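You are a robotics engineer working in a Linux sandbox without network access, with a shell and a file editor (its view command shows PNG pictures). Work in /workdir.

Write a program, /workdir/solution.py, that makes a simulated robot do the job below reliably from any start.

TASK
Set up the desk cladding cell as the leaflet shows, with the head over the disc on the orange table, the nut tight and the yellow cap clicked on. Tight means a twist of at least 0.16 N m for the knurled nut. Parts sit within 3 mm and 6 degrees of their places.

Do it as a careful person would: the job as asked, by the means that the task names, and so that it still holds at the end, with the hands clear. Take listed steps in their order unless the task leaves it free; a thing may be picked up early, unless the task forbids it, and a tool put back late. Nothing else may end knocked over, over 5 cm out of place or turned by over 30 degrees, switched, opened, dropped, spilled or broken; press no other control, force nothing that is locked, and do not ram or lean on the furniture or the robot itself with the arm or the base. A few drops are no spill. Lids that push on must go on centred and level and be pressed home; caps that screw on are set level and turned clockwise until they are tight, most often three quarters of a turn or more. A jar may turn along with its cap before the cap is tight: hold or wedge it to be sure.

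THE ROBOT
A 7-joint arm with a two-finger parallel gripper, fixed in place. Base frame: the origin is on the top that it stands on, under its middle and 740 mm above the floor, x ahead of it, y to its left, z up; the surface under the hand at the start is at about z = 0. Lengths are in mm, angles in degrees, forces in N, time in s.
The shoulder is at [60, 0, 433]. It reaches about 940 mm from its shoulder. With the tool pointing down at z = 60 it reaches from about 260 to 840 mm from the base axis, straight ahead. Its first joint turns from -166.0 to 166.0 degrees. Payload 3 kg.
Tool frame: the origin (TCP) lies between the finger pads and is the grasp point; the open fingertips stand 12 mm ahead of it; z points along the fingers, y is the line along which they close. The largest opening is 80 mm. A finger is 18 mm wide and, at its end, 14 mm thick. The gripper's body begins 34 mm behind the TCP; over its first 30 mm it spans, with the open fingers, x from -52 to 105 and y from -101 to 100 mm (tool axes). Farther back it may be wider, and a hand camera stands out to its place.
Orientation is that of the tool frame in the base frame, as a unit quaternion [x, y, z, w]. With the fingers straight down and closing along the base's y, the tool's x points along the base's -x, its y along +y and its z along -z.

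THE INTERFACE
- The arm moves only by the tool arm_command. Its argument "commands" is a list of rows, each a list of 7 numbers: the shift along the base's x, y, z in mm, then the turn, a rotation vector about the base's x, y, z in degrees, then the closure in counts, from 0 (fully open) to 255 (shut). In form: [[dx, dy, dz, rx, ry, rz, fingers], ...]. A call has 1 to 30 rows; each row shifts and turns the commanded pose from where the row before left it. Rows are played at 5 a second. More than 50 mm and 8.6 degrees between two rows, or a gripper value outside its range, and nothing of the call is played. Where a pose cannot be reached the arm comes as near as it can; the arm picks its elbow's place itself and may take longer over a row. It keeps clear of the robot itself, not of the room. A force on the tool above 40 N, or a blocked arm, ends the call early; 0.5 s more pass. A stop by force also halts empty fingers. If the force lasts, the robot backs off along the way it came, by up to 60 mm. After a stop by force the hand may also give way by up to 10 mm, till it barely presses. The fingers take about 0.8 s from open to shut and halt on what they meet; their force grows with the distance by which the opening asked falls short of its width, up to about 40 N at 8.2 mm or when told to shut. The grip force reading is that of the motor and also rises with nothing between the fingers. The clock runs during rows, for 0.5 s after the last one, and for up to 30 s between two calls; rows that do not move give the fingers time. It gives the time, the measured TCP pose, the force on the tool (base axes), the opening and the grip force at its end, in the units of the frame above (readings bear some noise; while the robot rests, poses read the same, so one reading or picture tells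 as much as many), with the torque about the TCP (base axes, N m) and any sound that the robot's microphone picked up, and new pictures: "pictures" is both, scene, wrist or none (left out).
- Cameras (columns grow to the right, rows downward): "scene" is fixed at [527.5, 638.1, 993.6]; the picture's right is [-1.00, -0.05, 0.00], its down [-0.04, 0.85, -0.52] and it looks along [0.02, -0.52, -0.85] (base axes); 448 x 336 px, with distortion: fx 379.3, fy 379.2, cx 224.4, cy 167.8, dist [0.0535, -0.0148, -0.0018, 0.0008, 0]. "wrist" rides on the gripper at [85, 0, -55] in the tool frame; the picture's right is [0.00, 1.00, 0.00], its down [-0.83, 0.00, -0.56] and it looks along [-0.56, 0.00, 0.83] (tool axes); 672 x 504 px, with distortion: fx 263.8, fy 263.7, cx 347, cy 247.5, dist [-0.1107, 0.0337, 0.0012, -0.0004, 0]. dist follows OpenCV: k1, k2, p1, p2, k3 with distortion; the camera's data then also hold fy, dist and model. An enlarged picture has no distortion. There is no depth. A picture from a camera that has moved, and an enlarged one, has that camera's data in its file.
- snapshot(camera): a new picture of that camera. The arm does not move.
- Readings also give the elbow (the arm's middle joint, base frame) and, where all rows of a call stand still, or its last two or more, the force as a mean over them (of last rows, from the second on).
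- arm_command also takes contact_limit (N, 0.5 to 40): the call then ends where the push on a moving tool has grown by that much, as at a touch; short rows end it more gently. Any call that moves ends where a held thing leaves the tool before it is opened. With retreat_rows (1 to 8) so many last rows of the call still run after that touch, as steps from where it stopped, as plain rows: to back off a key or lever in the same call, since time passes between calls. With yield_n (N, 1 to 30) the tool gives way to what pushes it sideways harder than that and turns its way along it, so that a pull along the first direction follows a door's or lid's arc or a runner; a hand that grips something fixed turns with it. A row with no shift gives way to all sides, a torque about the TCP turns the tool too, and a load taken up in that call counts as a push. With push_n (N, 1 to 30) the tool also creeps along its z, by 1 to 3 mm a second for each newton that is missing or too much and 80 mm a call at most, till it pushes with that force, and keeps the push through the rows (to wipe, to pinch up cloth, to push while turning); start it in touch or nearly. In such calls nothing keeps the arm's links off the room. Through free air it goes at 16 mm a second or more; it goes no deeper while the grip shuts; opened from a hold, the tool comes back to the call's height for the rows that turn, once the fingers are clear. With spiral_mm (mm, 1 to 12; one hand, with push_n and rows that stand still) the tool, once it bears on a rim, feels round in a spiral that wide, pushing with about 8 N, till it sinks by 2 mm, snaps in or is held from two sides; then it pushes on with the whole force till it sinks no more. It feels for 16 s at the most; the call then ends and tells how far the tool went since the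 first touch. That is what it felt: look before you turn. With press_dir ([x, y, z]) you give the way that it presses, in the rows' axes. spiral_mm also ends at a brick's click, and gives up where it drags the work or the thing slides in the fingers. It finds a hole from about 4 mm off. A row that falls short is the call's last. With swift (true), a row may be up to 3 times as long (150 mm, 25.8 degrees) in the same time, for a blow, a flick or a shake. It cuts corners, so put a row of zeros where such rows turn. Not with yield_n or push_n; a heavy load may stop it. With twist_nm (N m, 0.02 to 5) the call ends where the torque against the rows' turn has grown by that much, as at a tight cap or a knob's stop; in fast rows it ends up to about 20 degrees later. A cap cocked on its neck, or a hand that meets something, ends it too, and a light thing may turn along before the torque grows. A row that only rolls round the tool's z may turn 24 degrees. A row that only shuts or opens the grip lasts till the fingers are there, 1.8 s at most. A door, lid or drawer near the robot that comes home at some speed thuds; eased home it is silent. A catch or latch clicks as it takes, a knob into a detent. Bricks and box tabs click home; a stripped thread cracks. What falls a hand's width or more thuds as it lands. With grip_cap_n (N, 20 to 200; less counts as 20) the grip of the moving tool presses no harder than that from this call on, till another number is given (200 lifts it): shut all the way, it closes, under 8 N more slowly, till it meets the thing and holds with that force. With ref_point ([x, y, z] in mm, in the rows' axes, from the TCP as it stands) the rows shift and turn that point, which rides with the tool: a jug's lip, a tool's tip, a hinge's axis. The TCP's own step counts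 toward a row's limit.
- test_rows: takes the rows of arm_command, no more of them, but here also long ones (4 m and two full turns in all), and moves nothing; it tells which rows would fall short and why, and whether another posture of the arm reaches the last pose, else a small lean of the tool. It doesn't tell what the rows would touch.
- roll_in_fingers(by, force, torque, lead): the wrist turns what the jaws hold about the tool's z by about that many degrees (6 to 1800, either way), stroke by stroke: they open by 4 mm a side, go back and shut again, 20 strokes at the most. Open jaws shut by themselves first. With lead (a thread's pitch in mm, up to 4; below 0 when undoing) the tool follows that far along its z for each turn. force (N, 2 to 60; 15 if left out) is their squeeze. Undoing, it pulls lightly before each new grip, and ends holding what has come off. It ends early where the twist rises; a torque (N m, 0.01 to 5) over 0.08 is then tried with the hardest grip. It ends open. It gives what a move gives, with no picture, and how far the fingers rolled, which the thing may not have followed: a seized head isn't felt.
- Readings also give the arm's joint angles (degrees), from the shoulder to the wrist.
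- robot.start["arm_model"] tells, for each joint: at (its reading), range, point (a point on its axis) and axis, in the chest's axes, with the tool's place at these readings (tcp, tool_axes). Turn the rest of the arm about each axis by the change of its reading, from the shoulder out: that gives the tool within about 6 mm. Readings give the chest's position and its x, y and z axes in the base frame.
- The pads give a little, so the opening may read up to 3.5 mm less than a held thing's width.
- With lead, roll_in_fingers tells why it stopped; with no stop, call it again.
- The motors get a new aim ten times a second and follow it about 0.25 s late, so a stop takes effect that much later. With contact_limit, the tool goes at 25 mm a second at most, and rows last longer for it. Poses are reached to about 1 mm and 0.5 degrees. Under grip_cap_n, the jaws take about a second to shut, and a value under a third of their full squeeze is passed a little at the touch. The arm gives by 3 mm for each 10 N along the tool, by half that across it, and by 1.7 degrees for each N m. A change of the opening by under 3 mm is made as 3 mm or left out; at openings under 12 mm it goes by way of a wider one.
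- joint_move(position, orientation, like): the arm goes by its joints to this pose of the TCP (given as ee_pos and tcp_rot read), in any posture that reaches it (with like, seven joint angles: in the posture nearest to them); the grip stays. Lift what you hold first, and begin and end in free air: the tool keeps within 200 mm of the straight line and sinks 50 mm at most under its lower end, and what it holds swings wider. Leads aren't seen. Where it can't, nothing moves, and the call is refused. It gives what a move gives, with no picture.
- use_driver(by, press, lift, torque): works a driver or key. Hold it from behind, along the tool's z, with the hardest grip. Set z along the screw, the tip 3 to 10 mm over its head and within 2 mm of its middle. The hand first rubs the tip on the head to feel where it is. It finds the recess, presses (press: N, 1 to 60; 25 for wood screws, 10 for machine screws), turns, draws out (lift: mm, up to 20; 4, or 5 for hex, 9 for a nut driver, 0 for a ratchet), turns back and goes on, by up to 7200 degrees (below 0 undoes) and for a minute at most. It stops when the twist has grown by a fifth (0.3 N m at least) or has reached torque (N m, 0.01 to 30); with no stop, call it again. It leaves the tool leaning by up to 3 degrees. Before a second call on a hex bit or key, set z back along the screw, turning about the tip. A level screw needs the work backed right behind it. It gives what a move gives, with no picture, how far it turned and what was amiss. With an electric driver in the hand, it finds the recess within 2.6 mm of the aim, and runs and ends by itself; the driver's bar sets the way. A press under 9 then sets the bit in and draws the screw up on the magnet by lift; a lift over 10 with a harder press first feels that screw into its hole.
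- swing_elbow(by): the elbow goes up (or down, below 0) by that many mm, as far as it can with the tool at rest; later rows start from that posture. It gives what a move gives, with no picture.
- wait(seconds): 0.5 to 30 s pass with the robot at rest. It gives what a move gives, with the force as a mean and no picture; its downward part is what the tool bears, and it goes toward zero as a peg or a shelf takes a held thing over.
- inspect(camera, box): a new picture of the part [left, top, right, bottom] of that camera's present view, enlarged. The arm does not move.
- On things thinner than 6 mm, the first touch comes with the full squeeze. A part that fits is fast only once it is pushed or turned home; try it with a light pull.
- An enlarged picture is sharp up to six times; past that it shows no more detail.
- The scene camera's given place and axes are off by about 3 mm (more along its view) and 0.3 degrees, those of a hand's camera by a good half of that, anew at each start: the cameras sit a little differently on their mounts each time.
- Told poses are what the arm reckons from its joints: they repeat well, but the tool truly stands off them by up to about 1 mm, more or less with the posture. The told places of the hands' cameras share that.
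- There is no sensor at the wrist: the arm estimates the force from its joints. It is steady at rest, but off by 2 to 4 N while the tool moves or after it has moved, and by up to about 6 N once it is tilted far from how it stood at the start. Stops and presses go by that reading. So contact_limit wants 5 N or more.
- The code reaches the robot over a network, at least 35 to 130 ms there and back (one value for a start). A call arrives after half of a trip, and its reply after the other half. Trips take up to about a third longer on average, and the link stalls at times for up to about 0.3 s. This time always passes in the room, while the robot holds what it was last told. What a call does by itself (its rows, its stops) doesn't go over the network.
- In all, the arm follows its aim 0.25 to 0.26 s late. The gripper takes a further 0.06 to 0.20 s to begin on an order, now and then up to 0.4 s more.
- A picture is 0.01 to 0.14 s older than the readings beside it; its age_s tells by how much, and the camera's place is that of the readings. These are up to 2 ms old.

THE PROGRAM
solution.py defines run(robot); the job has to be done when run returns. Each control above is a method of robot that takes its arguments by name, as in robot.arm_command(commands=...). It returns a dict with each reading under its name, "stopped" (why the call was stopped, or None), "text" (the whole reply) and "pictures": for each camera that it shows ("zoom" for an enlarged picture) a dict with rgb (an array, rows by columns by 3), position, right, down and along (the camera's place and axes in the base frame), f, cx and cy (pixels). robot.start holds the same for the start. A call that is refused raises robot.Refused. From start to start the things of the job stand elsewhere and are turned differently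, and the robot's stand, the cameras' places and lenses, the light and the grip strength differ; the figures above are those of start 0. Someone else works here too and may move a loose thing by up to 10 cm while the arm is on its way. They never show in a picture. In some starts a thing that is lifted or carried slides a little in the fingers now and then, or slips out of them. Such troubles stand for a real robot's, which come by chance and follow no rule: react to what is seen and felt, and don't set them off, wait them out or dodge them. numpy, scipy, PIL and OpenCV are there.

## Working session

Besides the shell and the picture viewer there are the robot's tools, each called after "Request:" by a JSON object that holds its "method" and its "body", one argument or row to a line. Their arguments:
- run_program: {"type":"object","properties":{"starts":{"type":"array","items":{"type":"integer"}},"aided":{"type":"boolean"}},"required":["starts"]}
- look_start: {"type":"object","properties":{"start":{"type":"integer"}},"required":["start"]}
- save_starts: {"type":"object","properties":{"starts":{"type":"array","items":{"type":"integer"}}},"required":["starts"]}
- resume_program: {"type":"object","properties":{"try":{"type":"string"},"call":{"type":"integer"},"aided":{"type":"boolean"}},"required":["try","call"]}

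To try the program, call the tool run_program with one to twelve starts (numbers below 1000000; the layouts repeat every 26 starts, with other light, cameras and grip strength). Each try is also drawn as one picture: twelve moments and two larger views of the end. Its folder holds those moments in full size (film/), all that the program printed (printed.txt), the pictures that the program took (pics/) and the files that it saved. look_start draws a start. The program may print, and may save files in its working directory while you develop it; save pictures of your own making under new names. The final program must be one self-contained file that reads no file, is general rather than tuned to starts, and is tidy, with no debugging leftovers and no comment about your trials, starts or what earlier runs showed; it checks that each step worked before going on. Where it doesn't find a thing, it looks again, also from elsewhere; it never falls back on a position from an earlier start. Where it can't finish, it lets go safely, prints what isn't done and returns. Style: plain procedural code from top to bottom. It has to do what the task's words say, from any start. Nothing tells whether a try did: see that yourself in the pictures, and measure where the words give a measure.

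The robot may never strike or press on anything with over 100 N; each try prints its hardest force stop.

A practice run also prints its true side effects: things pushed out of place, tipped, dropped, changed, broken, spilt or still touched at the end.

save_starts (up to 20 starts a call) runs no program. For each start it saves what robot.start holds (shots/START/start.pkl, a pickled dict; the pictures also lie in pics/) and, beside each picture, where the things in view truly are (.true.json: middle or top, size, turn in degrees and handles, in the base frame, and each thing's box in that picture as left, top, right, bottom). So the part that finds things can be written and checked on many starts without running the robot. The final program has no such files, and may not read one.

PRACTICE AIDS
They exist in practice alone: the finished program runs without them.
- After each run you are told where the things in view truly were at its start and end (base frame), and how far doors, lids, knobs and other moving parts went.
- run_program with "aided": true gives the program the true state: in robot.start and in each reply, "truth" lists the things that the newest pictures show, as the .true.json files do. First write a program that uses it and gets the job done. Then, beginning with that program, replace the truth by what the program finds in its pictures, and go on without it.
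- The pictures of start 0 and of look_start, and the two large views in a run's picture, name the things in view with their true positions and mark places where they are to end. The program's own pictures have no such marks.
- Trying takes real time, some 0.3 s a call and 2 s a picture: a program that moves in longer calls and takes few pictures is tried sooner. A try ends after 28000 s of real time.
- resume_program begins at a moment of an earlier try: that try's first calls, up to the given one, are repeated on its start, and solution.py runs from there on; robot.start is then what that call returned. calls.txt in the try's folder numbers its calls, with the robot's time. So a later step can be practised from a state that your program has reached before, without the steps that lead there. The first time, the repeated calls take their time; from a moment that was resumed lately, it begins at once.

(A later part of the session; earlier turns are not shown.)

Request:
{"method": "run_program", "body": {
  "starts": [155,156,157,158,159,160,161,162,163,164,165,166]
}}

```text
start 155: the program ran to its end; ended at 963 s after 462 calls; force stops 0; side effects: none; picture: runs/051_start155/film.png
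truly, at the start (base frame, mm): workpiece disc middle [452.0, 214.0, 9.0], turned 118.0 degrees; small die block middle [628.0, 219.0, 12.0], turned -143.0 degrees; height collar middle [816.0, 152.0, 11.0], turned 145.0 degrees; head arm middle [759.0, 288.0, 11.0], turned -62.0 degrees; powder nozzle middle [600.0, 292.0, 43.0], turned -37.0 degrees; head body middle [707.0, 102.0, 24.0], turned -125.0 degrees; lens barrel middle [681.0, 338.0, 22.0], turned 117.0 degrees; green screen panel middle [348.0, -112.0, 69.0], turned -45.0 degrees; green screen panel middle [308.0, -151.0, 69.0], turned -45.0 degrees; green screen panel middle [388.0, -72.0, 69.0], turned -45.0 degrees; gold spatter guard middle [427.0, -32.0, 32.0], turned -45.0 degrees; knurled nut middle [476.0, 301.0, 8.0], turned -116.0 degrees; yellow dust cap middle [629.0, 466.0, 8.0], turned 130.0 degrees
truly, at the end (base frame, mm): workpiece disc middle [548.0, 141.0, 47.0], turned -45.0 degrees; small die block middle [492.0, 85.0, 50.0], turned -135.0 degrees; height collar middle [605.0, 85.0, 111.0], turned -31.0 degrees; head arm middle [577.0, 113.0, 132.0], turned -135.0 degrees; powder nozzle middle [549.0, 141.0, 111.0], turned -24.0 degrees; head body middle [549.0, 142.0, 168.0], turned 148.0 degrees; lens barrel middle [548.0, 144.0, 204.0], turned 45.0 degrees; green screen panel middle [606.0, 29.0, 71.0], turned -135.0 degrees; green screen panel middle [463.0, 25.0, 71.0], turned -45.0 degrees; green screen panel middle [612.0, 173.0, 71.0], turned -45.0 degrees; gold spatter guard middle [468.0, 168.0, 34.0], turned -135.0 degrees; knurled nut middle [605.0, 85.0, 152.0], turned -148.0 degrees; yellow dust cap middle [548.0, 144.0, 226.0], turned -108.0 degrees
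The cell is set up.

start 156: the program ran to its end; ended at 997 s after 483 calls; force stops 0; side effects: none; picture: runs/051_start156/film.png
truly, at the start (base frame, mm): workpiece disc middle [571.0, 160.0, 9.0], turned 64.0 degrees; small die block middle [788.0, 310.0, 12.0], turned 57.0 degrees; height collar middle [670.0, -109.0, 11.0], turned 56.0 degrees; head arm middle [667.0, 284.0, 11.0], turned 40.0 degrees; powder nozzle middle [588.0, -25.0, 43.0], turned -173.0 degrees; head body middle [483.0, 335.0, 24.0], turned 131.0 degrees; lens barrel middle [663.0, 83.0, 26.0], turned -135.0 degrees; green screen panel middle [277.0, -182.0, 69.0], turned -45.0 degrees; green screen panel middle [238.0, -222.0, 69.0], turned -45.0 degrees; green screen panel middle [317.0, -143.0, 69.0], turned -45.0 degrees; gold spatter guard middle [356.0, -103.0, 32.0], turned -45.0 degrees; knurled nut middle [580.0, 247.0, 8.0], turned -36.0 degrees; yellow dust cap middle [367.0, 295.0, 8.0], turned 176.0 degrees
truly, at the end (base frame, mm): workpiece disc middle [479.0, 71.0, 47.0], turned -121.0 degrees; small die block middle [422.0, 14.0, 50.0], turned 45.0 degrees; height collar middle [535.0, 14.0, 111.0], turned 78.0 degrees; head arm middle [506.0, 43.0, 132.0], turned -135.0 degrees; powder nozzle middle [479.0, 70.0, 111.0], turned -117.0 degrees; head body middle [478.0, 70.0, 168.0], turned 125.0 degrees; lens barrel middle [478.0, 70.0, 204.0], turned -179.0 degrees; green screen panel middle [536.0, -41.0, 71.0], turned -135.0 degrees; green screen panel middle [392.0, -45.0, 71.0], turned -45.0 degrees; green screen panel middle [542.0, 102.0, 71.0], turned -45.0 degrees; gold spatter guard middle [398.0, 99.0, 34.0], turned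 -135.0 degrees; knurled nut middle [535.0, 14.0, 152.0], turned -63.0 degrees; yellow dust cap middle [477.0, 71.0, 226.0], turned -167.0 degrees
The cell is set up.

start 157: the program ran to its end; ended at 947 s after 449 calls; force stops 0; side effects: none; picture: runs/051_start157/film.png
truly, at the start (base frame, mm): workpiece disc middle [106.0, 526.0, 9.0], turned 58.0 degrees; small die block middle [166.0, 404.0, 12.0], turned -18.0 degrees; height collar middle [271.0, 735.0, 11.0], turned -81.0 degrees; head arm middle [259.0, 460.0, 11.0], turned -162.0 degrees; powder nozzle middle [462.0, 307.0, 43.0], turned 43.0 degrees; head body middle [476.0, 436.0, 24.0], turned -37.0 degrees; lens barrel middle [380.0, 694.0, 22.0], turned -90.0 degrees; green screen panel middle [325.0, -33.0, 69.0], turned 0.0 degrees; green screen panel middle [325.0, -89.0, 69.0], turned 0.0 degrees; green screen panel middle [325.0, 23.0, 69.0], turned 0.0 degrees; gold spatter guard middle [325.0, 79.0, 32.0], turned 0.0 degrees; knurled nut middle [339.0, 474.0, 8.0], turned 155.0 degrees; yellow dust cap middle [305.0, 619.0, 8.0], turned -91.0 degrees
truly, at the end (base frame, mm): workpiece disc middle [288.0, 288.0, 47.0], turned -77.0 degrees; small die block middle [288.0, 208.0, 50.0], turned 90.0 degrees; height collar middle [368.0, 288.0, 111.0], turned -117.0 degrees; head arm middle [328.0, 288.0, 132.0], turned -90.0 degrees; powder nozzle middle [289.0, 288.0, 111.0], turned 116.0 degrees; head body middle [288.0, 288.0, 168.0], turned 157.0 degrees; lens barrel middle [287.0, 289.0, 204.0], turned -31.0 degrees; green screen panel middle [408.0, 250.0, 71.0], turned -90.0 degrees; green screen panel middle [311.0, 145.0, 71.0], turned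 0.0 degrees; green screen panel middle [311.0, 355.0, 71.0], turned 0.0 degrees; gold spatter guard middle [212.0, 249.0, 34.0], turned -90.0 degrees; knurled nut middle [368.0, 288.0, 152.0], turned 100.0 degrees; yellow dust cap middle [287.0, 289.0, 226.0], turned -80.0 degrees
The cell is set up.

start 158: the program ran to its end; ended at 860 s after 430 calls; force stops 0; side effects: none; picture: runs/051_start158/film.png
truly, at the start (base frame, mm): workpiece disc middle [402.0, -166.0, 9.0], turned -6.0 degrees; small die block middle [574.0, -287.0, 12.0], turned 97.0 degrees; height collar middle [693.0, -389.0, 11.0], turned -151.0 degrees; head arm middle [692.0, -130.0, 11.0], turned 156.0 degrees; powder nozzle middle [498.0, -250.0, 43.0], turned 4.0 degrees; head body middle [565.0, -487.0, 24.0], turned -104.0 degrees; lens barrel middle [437.0, -319.0, 22.0], turned -7.0 degrees; green screen panel middle [-33.0, -325.0, 69.0], turned -90.0 degrees; green screen panel middle [-89.0, -325.0, 69.0], turned -90.0 degrees; green screen panel middle [23.0, -325.0, 69.0], turned -90.0 degrees; gold spatter guard middle [79.0, -325.0, 32.0], turned -90.0 degrees; knurled nut middle [648.0, -251.0, 8.0], turned 144.0 degrees; yellow dust cap middle [550.0, -158.0, 8.0], turned 143.0 degrees
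truly, at the end (base frame, mm): workpiece disc middle [288.0, -288.0, 47.0], turned 38.0 degrees; small die block middle [208.0, -288.0, 50.0], turned -180.0 degrees; head arm middle [288.0, -328.0, 132.0], turned 180.0 degrees; powder nozzle middle [288.0, -289.0, 111.0], turned 67.0 degrees; head body middle [288.0, -287.0, 168.0], turned 77.0 degrees; lens barrel middle [288.0, -286.0, 204.0], turned -80.0 degrees; green screen panel middle [251.0, -408.0, 71.0], turned 180.0 degrees; green screen panel middle [145.0, -309.0, 71.0], turned -90.0 degrees; green screen panel middle [355.0, -310.0, 71.0], turned -90.0 degrees; gold spatter guard middle [250.0, -212.0, 34.0], turned 180.0 degrees; knurled nut middle [288.0, -368.0, 152.0], turned 112.0 degrees; yellow dust cap middle [288.0, -285.0, 226.0], turned -159.0 degrees
The cell is set up.

start 159: the program ran to its end; ended at 1074 s after 508 calls; force stops 0; side effects: none; picture: runs/051_start159/film.png
truly, at the start (base frame, mm): workpiece disc middle [555.0, -174.0, 9.0], turned -176.0 degrees; small die block middle [667.0, -84.0, 12.0], turned -57.0 degrees; height collar middle [731.0, -162.0, 11.0], turned -32.0 degrees; head arm middle [428.0, -120.0, 11.0], turned -93.0 degrees; powder nozzle middle [539.0, -283.0, 43.0], turned -115.0 degrees; head body middle [328.0, -430.0, 24.0], turned 70.0 degrees; lens barrel middle [867.0, -267.0, 22.0], turned -162.0 degrees; green screen panel middle [117.0, -275.0, 69.0], turned -90.0 degrees; green screen panel middle [61.0, -275.0, 69.0], turned -90.0 degrees; green screen panel middle [173.0, -275.0, 69.0], turned -90.0 degrees; gold spatter guard middle [229.0, -275.0, 32.0], turned -90.0 degrees; knurled nut middle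 [718.0, -251.0, 8.0], turned -90.0 degrees; yellow dust cap middle [653.0, -233.0, 8.0], turned 71.0 degrees
truly, at the end (base frame, mm): workpiece disc middle [439.0, -238.0, 47.0], turned -98.0 degrees; small die block middle [358.0, -238.0, 50.0], turned -180.0 degrees; height collar middle [438.0, -318.0, 111.0], turned -94.0 degrees; head arm middle [438.0, -278.0, 132.0], turned 180.0 degrees; powder nozzle middle [438.0, -239.0, 111.0], turned -119.0 degrees; head body middle [438.0, -238.0, 168.0], turned 162.0 degrees; lens barrel middle [438.0, -236.0, 204.0], turned -13.0 degrees; green screen panel middle [399.0, -358.0, 71.0], turned -180.0 degrees; green screen panel middle [295.0, -261.0, 71.0], turned -90.0 degrees; green screen panel middle [505.0, -261.0, 71.0], turned -90.0 degrees; gold spatter guard middle [400.0, -162.0, 34.0], turned 180.0 degrees; knurled nut middle [438.0, -318.0, 152.0], turned -135.0 degrees; yellow dust cap middle [438.0, -236.0, 226.0], turned 6.0 degrees
The cell is set up.

start 160: the program ran to its end; ended at 1108 s after 492 calls; force stops 0; side effects: none; picture: runs/051_start160/film.png
truly, at the start (base frame, mm): workpiece disc middle [305.0, 498.0, 9.0], turned 34.0 degrees; small die block middle [477.0, 367.0, 12.0], turned 119.0 degrees; height collar middle [125.0, 364.0, 11.0], turned 143.0 degrees; head arm middle [282.0, 659.0, 11.0], turned 4.0 degrees; powder nozzle middle [359.0, 629.0, 13.0], turned -149.0 degrees; head body middle [38.0, 522.0, 24.0], turned -136.0 degrees; lens barrel middle [192.0, 567.0, 22.0], turned 162.0 degrees; green screen panel middle [325.0, 67.0, 69.0], turned 0.0 degrees; green screen panel middle [325.0, 11.0, 69.0], turned 0.0 degrees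; green screen panel middle [325.0, 123.0, 69.0], turned 0.0 degrees; gold spatter guard middle [325.0, 179.0, 32.0], turned 0.0 degrees; knurled nut middle [471.0, 550.0, 8.0], turned -153.0 degrees; yellow dust cap middle [137.0, 635.0, 8.0], turned 147.0 degrees
truly, at the end (base frame, mm): workpiece disc middle [289.0, 388.0, 47.0], turned 161.0 degrees; small die block middle [288.0, 308.0, 50.0], turned -89.0 degrees; height collar middle [368.0, 388.0, 111.0], turned 149.0 degrees; head arm middle [328.0, 388.0, 132.0], turned -91.0 degrees; powder nozzle middle [289.0, 388.0, 111.0], turned 28.0 degrees; head body middle [288.0, 389.0, 168.0], turned -124.0 degrees; lens barrel middle [287.0, 389.0, 204.0], turned -156.0 degrees; green screen panel middle [408.0, 349.0, 71.0], turned -90.0 degrees; green screen panel middle [311.0, 245.0, 71.0], turned 0.0 degrees; green screen panel middle [309.0, 455.0, 71.0], turned 0.0 degrees; gold spatter guard middle [212.0, 349.0, 34.0], turned -90.0 degrees; knurled nut middle [368.0, 388.0, 152.0], turned 72.0 degrees; yellow dust cap middle [287.0, 389.0, 226.0], turned 132.0 degrees
The cell is set up.

start 161: the program ran to its end; ended at 976 s after 468 calls; force stops 0; side effects: none; picture: runs/051_start161/film.png
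truly, at the start (base frame, mm): workpiece disc middle [349.0, 721.0, 9.0], turned 84.0 degrees; small die block middle [251.0, 421.0, 12.0], turned 82.0 degrees; height collar middle [419.0, 654.0, 11.0], turned 0.0 degrees; head arm middle [284.0, 589.0, 11.0], turned 90.0 degrees; powder nozzle middle [303.0, 426.0, 28.0], turned 82.0 degrees; head body middle [86.0, 432.0, 24.0], turned 47.0 degrees; lens barrel middle [523.0, 287.0, 22.0], turned 135.0 degrees; green screen panel middle [325.0, -33.0, 69.0], turned 0.0 degrees; green screen panel middle [325.0, -89.0, 69.0], turned 0.0 degrees; green screen panel middle [325.0, 23.0, 69.0], turned 0.0 degrees; gold spatter guard middle [325.0, 79.0, 32.0], turned 0.0 degrees; knurled nut middle [159.0, 408.0, 8.0], turned -88.0 degrees; yellow dust cap middle [266.0, 528.0, 8.0], turned -77.0 degrees
truly, at the end (base frame, mm): workpiece disc middle [289.0, 288.0, 47.0], turned -126.0 degrees; small die block middle [288.0, 208.0, 50.0], turned 90.0 degrees; height collar middle [367.0, 288.0, 111.0], turned 46.0 degrees; head arm middle [328.0, 288.0, 132.0], turned -90.0 degrees; powder nozzle middle [289.0, 288.0, 111.0], turned -45.0 degrees; head body middle [289.0, 288.0, 168.0], turned 45.0 degrees; lens barrel middle [288.0, 288.0, 204.0], turned 71.0 degrees; green screen panel middle [408.0, 251.0, 71.0], turned -90.0 degrees; green screen panel middle [310.0, 145.0, 71.0], turned 0.0 degrees; green screen panel middle [310.0, 355.0, 71.0], turned 0.0 degrees; gold spatter guard middle [212.0, 250.0, 34.0], turned -90.0 degrees; knurled nut middle [368.0, 288.0, 152.0], turned -103.0 degrees; yellow dust cap middle [288.0, 288.0, 226.0], turned 177.0 degrees
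The cell is set up.

start 162: the program ran to its end; ended at 1267 s after 605 calls; force stops 0; side effects: none; picture: runs/051_start162/film.png
truly, at the start (base frame, mm): workpiece disc middle [670.0, 389.0, 9.0], turned -69.0 degrees; small die block middle [747.0, 307.0, 12.0], turned -121.0 degrees; height collar middle [330.0, 83.0, 11.0], turned -53.0 degrees; head arm middle [664.0, -21.0, 11.0], turned 144.0 degrees; powder nozzle middle [537.0, 261.0, 43.0], turned 109.0 degrees; head body middle [554.0, -138.0, 24.0], turned -102.0 degrees; lens barrel middle [620.0, 155.0, 22.0], turned 166.0 degrees; green screen panel middle [313.0, -147.0, 69.0], turned -45.0 degrees; green screen panel middle [273.0, -187.0, 69.0], turned -45.0 degrees; green screen panel middle [352.0, -107.0, 69.0], turned -45.0 degrees; gold spatter guard middle [392.0, -68.0, 32.0], turned -45.0 degrees; knurled nut middle [572.0, 193.0, 8.0], turned 10.0 degrees; yellow dust cap middle [713.0, 249.0, 8.0], turned -38.0 degrees
truly, at the end (base frame, mm): workpiece disc middle [514.0, 107.0, 47.0], turned -102.0 degrees; small die block middle [457.0, 49.0, 50.0], turned -135.0 degrees; height collar middle [570.0, 50.0, 111.0], turned 140.0 degrees; head arm middle [542.0, 78.0, 132.0], turned -136.0 degrees; powder nozzle middle [515.0, 106.0, 111.0], turned 0.0 degrees; head body middle [514.0, 106.0, 168.0], turned 6.0 degrees; lens barrel middle [514.0, 107.0, 204.0], turned 132.0 degrees; green screen panel middle [571.0, -6.0, 71.0], turned -135.0 degrees; green screen panel middle [429.0, -11.0, 71.0], turned -45.0 degrees; green screen panel middle [576.0, 137.0, 71.0], turned -45.0 degrees; gold spatter guard middle [432.0, 132.0, 34.0],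 turned 45.0 degrees; knurled nut middle [570.0, 50.0, 152.0], turned 156.0 degrees; yellow dust cap middle [514.0, 107.0, 226.0], turned 135.0 degrees
The cell is set up.

start 163: the program ran to its end; ended at 1161 s after 568 calls; force stops 0; side effects: none; picture: runs/051_start163/film.png
truly, at the start (base frame, mm): workpiece disc middle [395.0, 307.0, 9.0], turned -160.0 degrees; small die block middle [285.0, 51.0, 12.0], turned -67.0 degrees; height collar middle [271.0, 240.0, 11.0], turned 69.0 degrees; head arm middle [39.0, 431.0, 11.0], turned -105.0 degrees; powder nozzle middle [120.0, 273.0, 43.0], turned -131.0 degrees; head body middle [406.0, 138.0, 24.0], turned 43.0 degrees; lens barrel middle [370.0, 467.0, 22.0], turned 67.0 degrees; green screen panel middle [833.0, 325.0, 69.0], turned 90.0 degrees; green screen panel middle [889.0, 325.0, 69.0], turned 90.0 degrees; green screen panel middle [777.0, 325.0, 69.0], turned 90.0 degrees; gold spatter guard middle [721.0, 325.0, 32.0], turned 90.0 degrees; knurled nut middle [195.0, 307.0, 8.0], turned -24.0 degrees; yellow dust cap middle [144.0, 438.0, 8.0], turned 173.0 degrees; leaflet middle [282.0, 626.0, 133.0], turned 3.0 degrees
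truly, at the end (base frame, mm): workpiece disc middle [512.0, 288.0, 47.0], turned 112.0 degrees; small die block middle [592.0, 288.0, 50.0], turned 0.0 degrees; height collar middle [513.0, 368.0, 111.0], turned -47.0 degrees; head arm middle [512.0, 328.0, 132.0], turned 0.0 degrees; powder nozzle middle [512.0, 289.0, 111.0], turned -159.0 degrees; head body middle [512.0, 288.0, 168.0], turned 70.0 degrees; lens barrel middle [512.0, 287.0, 204.0], turned -104.0 degrees; green screen panel middle [551.0, 408.0, 71.0], turned 180.0 degrees; green screen panel middle [655.0, 309.0, 71.0], turned 90.0 degrees; green screen panel middle [445.0, 309.0, 71.0], turned -90.0 degrees; gold spatter guard middle [551.0, 212.0, 34.0], turned -180.0 degrees; knurled nut middle [512.0, 368.0, 152.0], turned -54.0 degrees; yellow dust cap middle [512.0, 287.0, 226.0], turned 4.0 degrees
The cell is set up.

start 164: the program ran to its end; ended at 1297 s after 586 calls; force stops 0; side effects: none; picture: runs/051_start164/film.png
truly, at the start (base frame, mm): workpiece disc middle [655.0, 485.0, 9.0], turned 45.0 degrees; small die block middle [644.0, 303.0, 12.0], turned 6.0 degrees; height collar middle [422.0, 330.0, 11.0], turned 133.0 degrees; head arm middle [737.0, 245.0, 11.0], turned -42.0 degrees; powder nozzle middle [672.0, 46.0, 43.0], turned -137.0 degrees; head body middle [824.0, 154.0, 24.0], turned 68.0 degrees; lens barrel middle [411.0, 222.0, 22.0], turned -129.0 degrees; green screen panel middle [348.0, -112.0, 69.0], turned -45.0 degrees; green screen panel middle [308.0, -151.0, 69.0], turned -45.0 degrees; green screen panel middle [388.0, -72.0, 69.0], turned -45.0 degrees; gold spatter guard middle [427.0, -32.0, 32.0], turned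 -45.0 degrees; knurled nut middle [628.0, 9.0, 8.0], turned 49.0 degrees; yellow dust cap middle [483.0, 301.0, 8.0], turned 97.0 degrees
truly, at the end (base frame, mm): workpiece disc middle [548.0, 142.0, 47.0], turned -21.0 degrees; small die block middle [492.0, 85.0, 50.0], turned -135.0 degrees; height collar middle [605.0, 86.0, 111.0], turned 93.0 degrees; head arm middle [577.0, 113.0, 132.0], turned -135.0 degrees; powder nozzle middle [550.0, 141.0, 111.0], turned 14.0 degrees; head body middle [549.0, 142.0, 168.0], turned -86.0 degrees; lens barrel middle [549.0, 142.0, 204.0], turned -147.0 degrees; green screen panel middle [606.0, 30.0, 71.0], turned -135.0 degrees; green screen panel middle [464.0, 25.0, 71.0], turned -45.0 degrees; green screen panel middle [612.0, 173.0, 71.0], turned -45.0 degrees; gold spatter guard middle [468.0, 168.0, 34.0], turned -135.0 degrees; knurled nut middle [605.0, 85.0, 152.0], turned -70.0 degrees; yellow dust cap middle [548.0, 143.0, 226.0], turned -165.0 degrees
The cell is set up.

start 165: the program ran to its end; ended at 1223 s after 577 calls; force stops 0; side effects: none; picture: runs/051_start165/film.png
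truly, at the start (base frame, mm): workpiece disc middle [247.0, 453.0, 9.0], turned -1.0 degrees; small die block middle [71.0, 638.0, 12.0], turned 1.0 degrees; height collar middle [414.0, 254.0, 11.0], turned -125.0 degrees; head arm middle [300.0, 765.0, 11.0], turned 132.0 degrees; powder nozzle middle [146.0, 407.0, 43.0], turned -18.0 degrees; head body middle [426.0, 547.0, 24.0], turned 28.0 degrees; lens barrel middle [141.0, 642.0, 22.0], turned -53.0 degrees; green screen panel middle [275.0, 17.0, 69.0], turned 0.0 degrees; green screen panel middle [275.0, -39.0, 69.0], turned 0.0 degrees; green screen panel middle [275.0, 73.0, 69.0], turned 0.0 degrees; gold spatter guard middle [275.0, 129.0, 32.0], turned 0.0 degrees; knurled nut middle [196.0, 571.0, 8.0], turned -72.0 degrees; yellow dust cap middle [107.0, 401.0, 8.0], turned -48.0 degrees
truly, at the end (base frame, mm): workpiece disc middle [238.0, 338.0, 47.0], turned 66.0 degrees; small die block middle [238.0, 258.0, 50.0], turned -90.0 degrees; height collar middle [318.0, 338.0, 111.0], turned 17.0 degrees; head arm middle [278.0, 338.0, 132.0], turned -91.0 degrees; powder nozzle middle [239.0, 339.0, 111.0], turned 14.0 degrees; head body middle [238.0, 339.0, 168.0], turned 146.0 degrees; lens barrel middle [238.0, 339.0, 204.0], turned -6.0 degrees; green screen panel middle [358.0, 301.0, 71.0], turned -90.0 degrees; green screen panel middle [259.0, 195.0, 71.0], turned 0.0 degrees; green screen panel middle [260.0, 405.0, 71.0], turned 180.0 degrees; gold spatter guard middle [162.0, 299.0, 34.0], turned -90.0 degrees; knurled nut middle [318.0, 338.0, 152.0], turned 18.0 degrees; yellow dust cap middle [238.0, 339.0, 226.0], turned 8.0 degrees
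The cell is set up.

start 166: the program ran to its end; ended at 947 s after 471 calls; force stops 0; side effects: none; picture: runs/051_start166/film.png
truly, at the start (base frame, mm): workpiece disc middle [397.0, 470.0, 9.0], turned -131.0 degrees; small die block middle [568.0, 486.0, 12.0], turned -95.0 degrees; height collar middle [142.0, 379.0, 11.0], turned 36.0 degrees; head arm middle [266.0, 313.0, 11.0], turned 69.0 degrees; powder nozzle middle [392.0, 180.0, 43.0], turned -88.0 degrees; head body middle [68.0, 337.0, 24.0], turned 100.0 degrees; lens barrel middle [478.0, 142.0, 22.0], turned -113.0 degrees; green screen panel middle [833.0, 325.0, 69.0], turned 90.0 degrees; green screen panel middle [889.0, 325.0, 69.0], turned 90.0 degrees; green screen panel middle [777.0, 325.0, 69.0], turned 90.0 degrees; gold spatter guard middle [721.0, 325.0, 32.0], turned 90.0 degrees; knurled nut middle [389.0, 76.0, 8.0], turned 69.0 degrees; yellow dust cap middle [253.0, 234.0, 8.0], turned -37.0 degrees
truly, at the end (base frame, mm): workpiece disc middle [512.0, 288.0, 47.0], turned 82.0 degrees; small die block middle [592.0, 288.0, 50.0], turned 180.0 degrees; height collar middle [512.0, 368.0, 111.0], turned -16.0 degrees; head arm middle [512.0, 328.0, 132.0], turned 0.0 degrees; powder nozzle middle [512.0, 289.0, 111.0], turned -70.0 degrees; head body middle [512.0, 288.0, 168.0], turned 110.0 degrees; lens barrel middle [512.0, 288.0, 204.0], turned 154.0 degrees; green screen panel middle [551.0, 408.0, 71.0], turned 180.0 degrees; green screen panel middle [655.0, 309.0, 71.0], turned 90.0 degrees; green screen panel middle [445.0, 309.0, 71.0], turned -90.0 degrees; gold spatter guard middle [549.0, 212.0, 34.0], turned 180.0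 degrees; knurled nut middle [512.0, 368.0, 152.0], turned -21.0 degrees; yellow dust cap middle [512.0, 287.0, 226.0], turned -125.0 degrees
The cell is set up.
```

```bash
cd /workdir && ls runs/051_start155 runs/051_start155/film | head -50; cat runs/051_start155/printed.txt; cat src/80_job.py
```

```text
runs/051_start155:
calls.txt
film
film.png
pics
printed.txt
solution.py

runs/051_start155/film:
00_0s.png
01_33s.png
02_82s.png
03_108s.png
04_164s.png
05_209s.png
06_265s.png
07_334s.png
08_514s.png
09_638s.png
10_801s.png
11_963s.png
The cell is set up.


# ---------------------------------------------------------------- looking round

DESK_MIDDLE, DESK_SPREAD = (-20, 190, 0), 432


def look_for_cell():
    ground = height_map(floor=270)
    spots = [patch_of("cell", view, 44, 2500) for view in S.cameras.values()] + [np.array([550, y, 0]) for y in (0, 300, -300)]
    for spot in spots:
        if spot is not None:
            look_down(spot, 480, ground)
            found = find_cell(make_view(S.robot.snapshot(camera="wrist")["pictures"]["wrist"], "wrist"))
            if found:
                return levelled(found.T, found.T[:3, 3])
    raise Trouble("the cell is nowhere to be seen")


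def calibrate_camera():
    """Looks at the cell from four sides; that tells how the camera sits on the hand, and where the cell is."""
    ground, cell = height_map(), S.things["cell"]
    outward, choices = unit(cell[:2, 3] - S.shoulder[:2]), np.array(list(product((0, 25, 50, -40), range(0, 360, 15))))
    tools = np.array([pose([*cell[:2, 3] + shift * outward, 300], turn(Z, yaw) @ DOWN) for shift, yaw in choices])
    joints, effort = postures(tools, ground)
    first = np.argmin(effort + 3 * np.abs(joints[:, 6] + np.pi) + np.abs(choices[:, 0]) / 30)
    travel(tools[first], joints[first], ground)
    views = []
    for quarter in range(4):
        if quarter:
            by_joints(S.aim @ pose(rotation=turn(Z, 90)), S.joints + np.eye(7)[6] * np.pi / 2)
        views.append(close_up(outline("cell", cell)))
    result = fit("cell", cell, views, [20, 20, 0.3, 0.3, 0.3, 5], 12, mount_doubt=2.5)
    log("calibration", result.share, result.mount_error, (S.mount @ nudge(result.mount_error))[:3, 3])  #DBG
    S.mount_error = result.mount_error
    S.cell = levelled(lifted(result.T, -result.T[2, 3]), result.T[:3, 3] * [1, 1, 0])
    update("cell", S.cell)


def tour_of_desk():
    """Takes the hand's camera over each part of the desk in turn."""
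    ground = height_map(floor=100)
    for x, y in (80, -20), (80, 200), (80, 420), (-170, 420), (-170, 200), (-170, -20):
        look_down(apply(S.things["cell"], [x, y, 0]), 480, ground)
        yield overview()


def repeat_tour():
    """New views from the same poses as on the first tour."""
    set_jaws(80)
    for view in S.tour:
        travel(view.tool, view.joints, height_map(floor=100))
        yield overview()


def look_closer(name, spot):
    """Looks at a spot from above and from two sides, and notes the part if it is there."""
    outward, views = unit((spot - S.shoulder) * [1, 1, 0]), []
    with suppress(Trouble):
        for face in None, outward, np.cross(Z, outward):
            look_down(spot, max(380, spot[2] + 250), height_map(floor=100), face)
            views.append(close_up(spot + [0 * Z, 140 * Z], 110) if name == "guard" else close_up(spot[None], 80))
    if len(views) < 2:
        return
    if name == "guard":
        found = [search_guard(views, spot) for _ in range(4)]
    else:
        found = [*search(name, views, spot, 70), *search_askew(name, views, spot)]
    found = [result for result in found if result.share > 0.46 and not clashes(name, result.T)]
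    log("closer", name, spot, "views", DBG.views, len(views), [(round(float(r.share), 2), round(r.surplus)) for r in found])  #DBG
    if found:
        best = max(found, key=lambda result: result.surplus).T
        if name == "guard" and outline(name, best)[:, 2].max() < 7:
            best = resting(name, swing(best[:3, 1] * np.sign(best[2, 1]), Z) @ best[:3, :3], apply(best, middle(SHAPES[name])))
        afloat = headroom(height_map().wide, best[None], skin(SHAPES[name], 4))[0]
        S.things[name] = lifted(best, -min(outline(name, best)[:, 2].min(), max(afloat, 0)))
        right_way_round(name, views[0])
        log("found", name, apply(S.things[name], middle(SHAPES[name])), dbg_true(name, S.things[name]))  #DBG


def find_parts(views, spot, spread, earlier=()):
    """Checks the loose parts against the views, and searches round a spot for those that are not in their places."""
    for name in LOOSE:
        if name in S.things and name not in S.seated:
            result = fit(name, S.things[name], views, [3, 3, 0.5, 0.5, 0.5, 3], 4, slack=0.7)
            log("   check", name, result.share, result.surplus)  #DBG
            if result.share < 0.35 and result.surplus < -10:
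                forget(name)
    doubtful = {}
    for name in "arm", "body", "nozzle", "cap", "nut", "lens", "disc", "block", "collar":
        guesses = [] if name in S.things else search(name, views, spot, spread)
        log("guess", name, apply(guesses[0].T, middle(SHAPES[name])), guesses[0].share, guesses[0].surplus, dbg_true(name, guesses[0].T)) if guesses else 0  #DBG
        if guesses and is_plain(guesses[0]) and len(views) > 1:
            S.things[name] = guesses[0].T
        elif name not in S.things:
            doubtful[name] = [apply(guess.T, middle(SHAPES[name])) for guess in guesses[:3]]
    for name, spots in doubtful.items():
        spots = (novelties(views, earlier, spot, spread)[:3] if earlier else []) + spots
        for k, place in enumerate(spots):
            if name not in S.things and all(np.linalg.norm(place - tried) > 30 for tried in spots[:k]):
                look_closer(name, place)


def survey():
    cell = look_for_cell()
    S.things.update({name: cell for name in FIXED}, leaflet=cell @ pose([170, 320, 0], turn(Y, 27)))
    for name, seat in zip(["guard"] + PANELS, IN_RACK):
        S.things[name], S.seated[name] = seat_pose(seat), seat
    calibrate_camera()
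    S.tour, from_afar = zip(*[(view, close_up(outline("cell", S.things["cell"]), 25, "scene")) for view in tour_of_desk()])
    from_afar = sorted(from_afar, key=lambda view: len(edges_in_view(view, "plate", S.things["plate"])[0]))[-2:]
    for doubt in 7, 3:
        register(from_afar, "plate", doubt)
    S.cameras["scene"].T = from_afar[0].T
    del S.things["leaflet"]
    S.things["leaflet"] = find_leaflet(S.tour)
    find_parts(S.tour, apply(S.things["cell"], DESK_MIDDLE), DESK_SPREAD)
    dump("things", S.things)  #DBG


def look_near_hand(name):
    """Looks for a part in and on those of its seats that are near the hand."""
    spot = S.tool[:3, 3]
    for seat in [SEATS[name]] + (IN_RACK if name in SHEETS else [IN_TUBE] * (name == "nozzle")):
        near = seat.host in S.things and np.linalg.norm((seat_pose(seat)[:3, 3] - spot)[:2]) < 90
        if near and name not in S.things and not any(other is seat for other in S.seated.values()):
            look_at_seat(name, seat)
            if name in S.things and sits_on(name, seat) and name not in LAST_BIT:
                S.seated[name] = seat
            elif name in LOOSE:
                forget(name)
                look_closer(name, apply(seat_pose(seat), middle(SHAPES[name])))


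def look_again(name):
    """Finds a part anew: at its seat, on the desk, wherever something has changed since the first tour, and farther out."""
    spots = apply(S.things["cell"], list(product((-220, 0, 220), range(-440, 700, 220), [0])))
    spots = sorted(spots, key=lambda spot: np.linalg.norm(spot - S.tool[:3, 3]))
    look_near_hand(name)
    if name in LOOSE and name not in S.things:
        find_parts(list(repeat_tour()), apply(S.things["cell"], DESK_MIDDLE), DESK_SPREAD, S.tour)
    for spot in spots:
        if name not in PANELS and name not in S.things and abs(np.linalg.norm((spot - S.shoulder)[:2]) - 530) < 330:
            with suppress(Trouble):
                look_down(spot, 450, height_map(floor=100))
                if name in LOOSE:
                    find_parts([overview()], spot, 220)
                elif (gold := patch_of(name, uncovered(overview(), FIXED + SHEETS), 25, 1200)) is not None:
                    look_closer(name, gold)
    if name not in S.things:
        raise Trouble(f"the {name} is nowhere to be seen")


# ---------------------------------------------------------------- the job

def back_off():
    """After a mishap: takes the hand up, and notes whether it is empty, or else how the part sits in it now."""
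    play(steps_between(S.tool, lifted(S.tool, np.clip(330 - S.tool[2, 3], 0, 80)), 15))
    if S.held and (S.closure < 255 or S.opening < max(1.5, S.held_width - 12)):
        forget(S.held)
        S.held = None
    if S.held:
        S.held_width = min(S.held_width, S.opening)
        with suppress(Trouble):
            measure_held([close_up(outline(S.held, S.tool @ S.in_hand), 30, camera) for camera in ("wrist", "scene")])


def set_aside(name):
    bring(name, stopovers(name, height_map([name]))[0], False)


def make_way(name, seat):
    """Takes away a neighbour that keeps the hand from a part, or else pushes the part into the open."""
    for other in LOOSE:
        near = other in S.things and np.linalg.norm((S.things[other] - S.things[name])[:3, 3]) < 170
        if near and other != name and other not in S.seated and plan(name, seat, without=[other]):
            return set_aside(other)
    push(name)


def bring(name, seat, may_clear=True):
    """Brings a part to a seat, by way of stopovers if need be, and tries again after mishaps."""
    doubts = np.zeros(len(grasps(name)[0]))
    for _ in range(20):
        if name not in S.things:
            look_again(name)
        if S.seated.get(name) is seat:
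            return
        move = plan(name, seat, doubts)
        if S.held and not move:
            break
        try:
            if not move:
                make_way(name, seat) if may_clear else push(name)
                continue
            if not S.held:
                take(move)
            put(move.target)
            if move.target.seat is seat:
                return
        except Trouble as trouble:
            log("TROUBLE", trouble)  #DBG
            back_off()
            if move and name in S.things:
                doubts[move.grasp] += 2.5
    raise Trouble(f"the {name} could not be put in its place")


def withdraw():
    """Sets down what is still held, and takes the hand up, clear of everything."""
    if S.held:
        with suppress(Trouble):
            set_aside(S.held)
    with suppress(Trouble):
        if S.held:
            feel_down(lifted(S.aim, -S.aim[2, 3]), 7)
            let_go()
    with suppress(Trouble):
        look_down(S.things.get("cell", S.tool)[:3, 3], 480, height_map())


def run(robot):
    begin(robot)
    try:
        survey()
        for name in LOOSE + PANELS[:2]:
            if name == "arm":
                for other in filter(hemmed_in_later, LOOSE[4:]):
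                    with suppress(Trouble):
                        set_aside(other)
            bring(name, SEATS[name])
        with suppress(Trouble):
            bring("guard", IN_RACK[1])
        if S.held:
            raise Trouble("the guard can't be put down")
        for name in "panel 3", "guard":
            bring(name, SEATS[name])
    except (Trouble, ValueError, robot.Refused) as trouble:
        log(__import__("traceback").format_exc())  #DBG
        print("Gave up:", trouble)
    withdraw()
    dbg_final()  #DBG
    left = [name for name in SEATS if S.seated.get(name) is not SEATS[name]]
    print("Not done: " + ", ".join(left) if left else "The cell is set up.")
```

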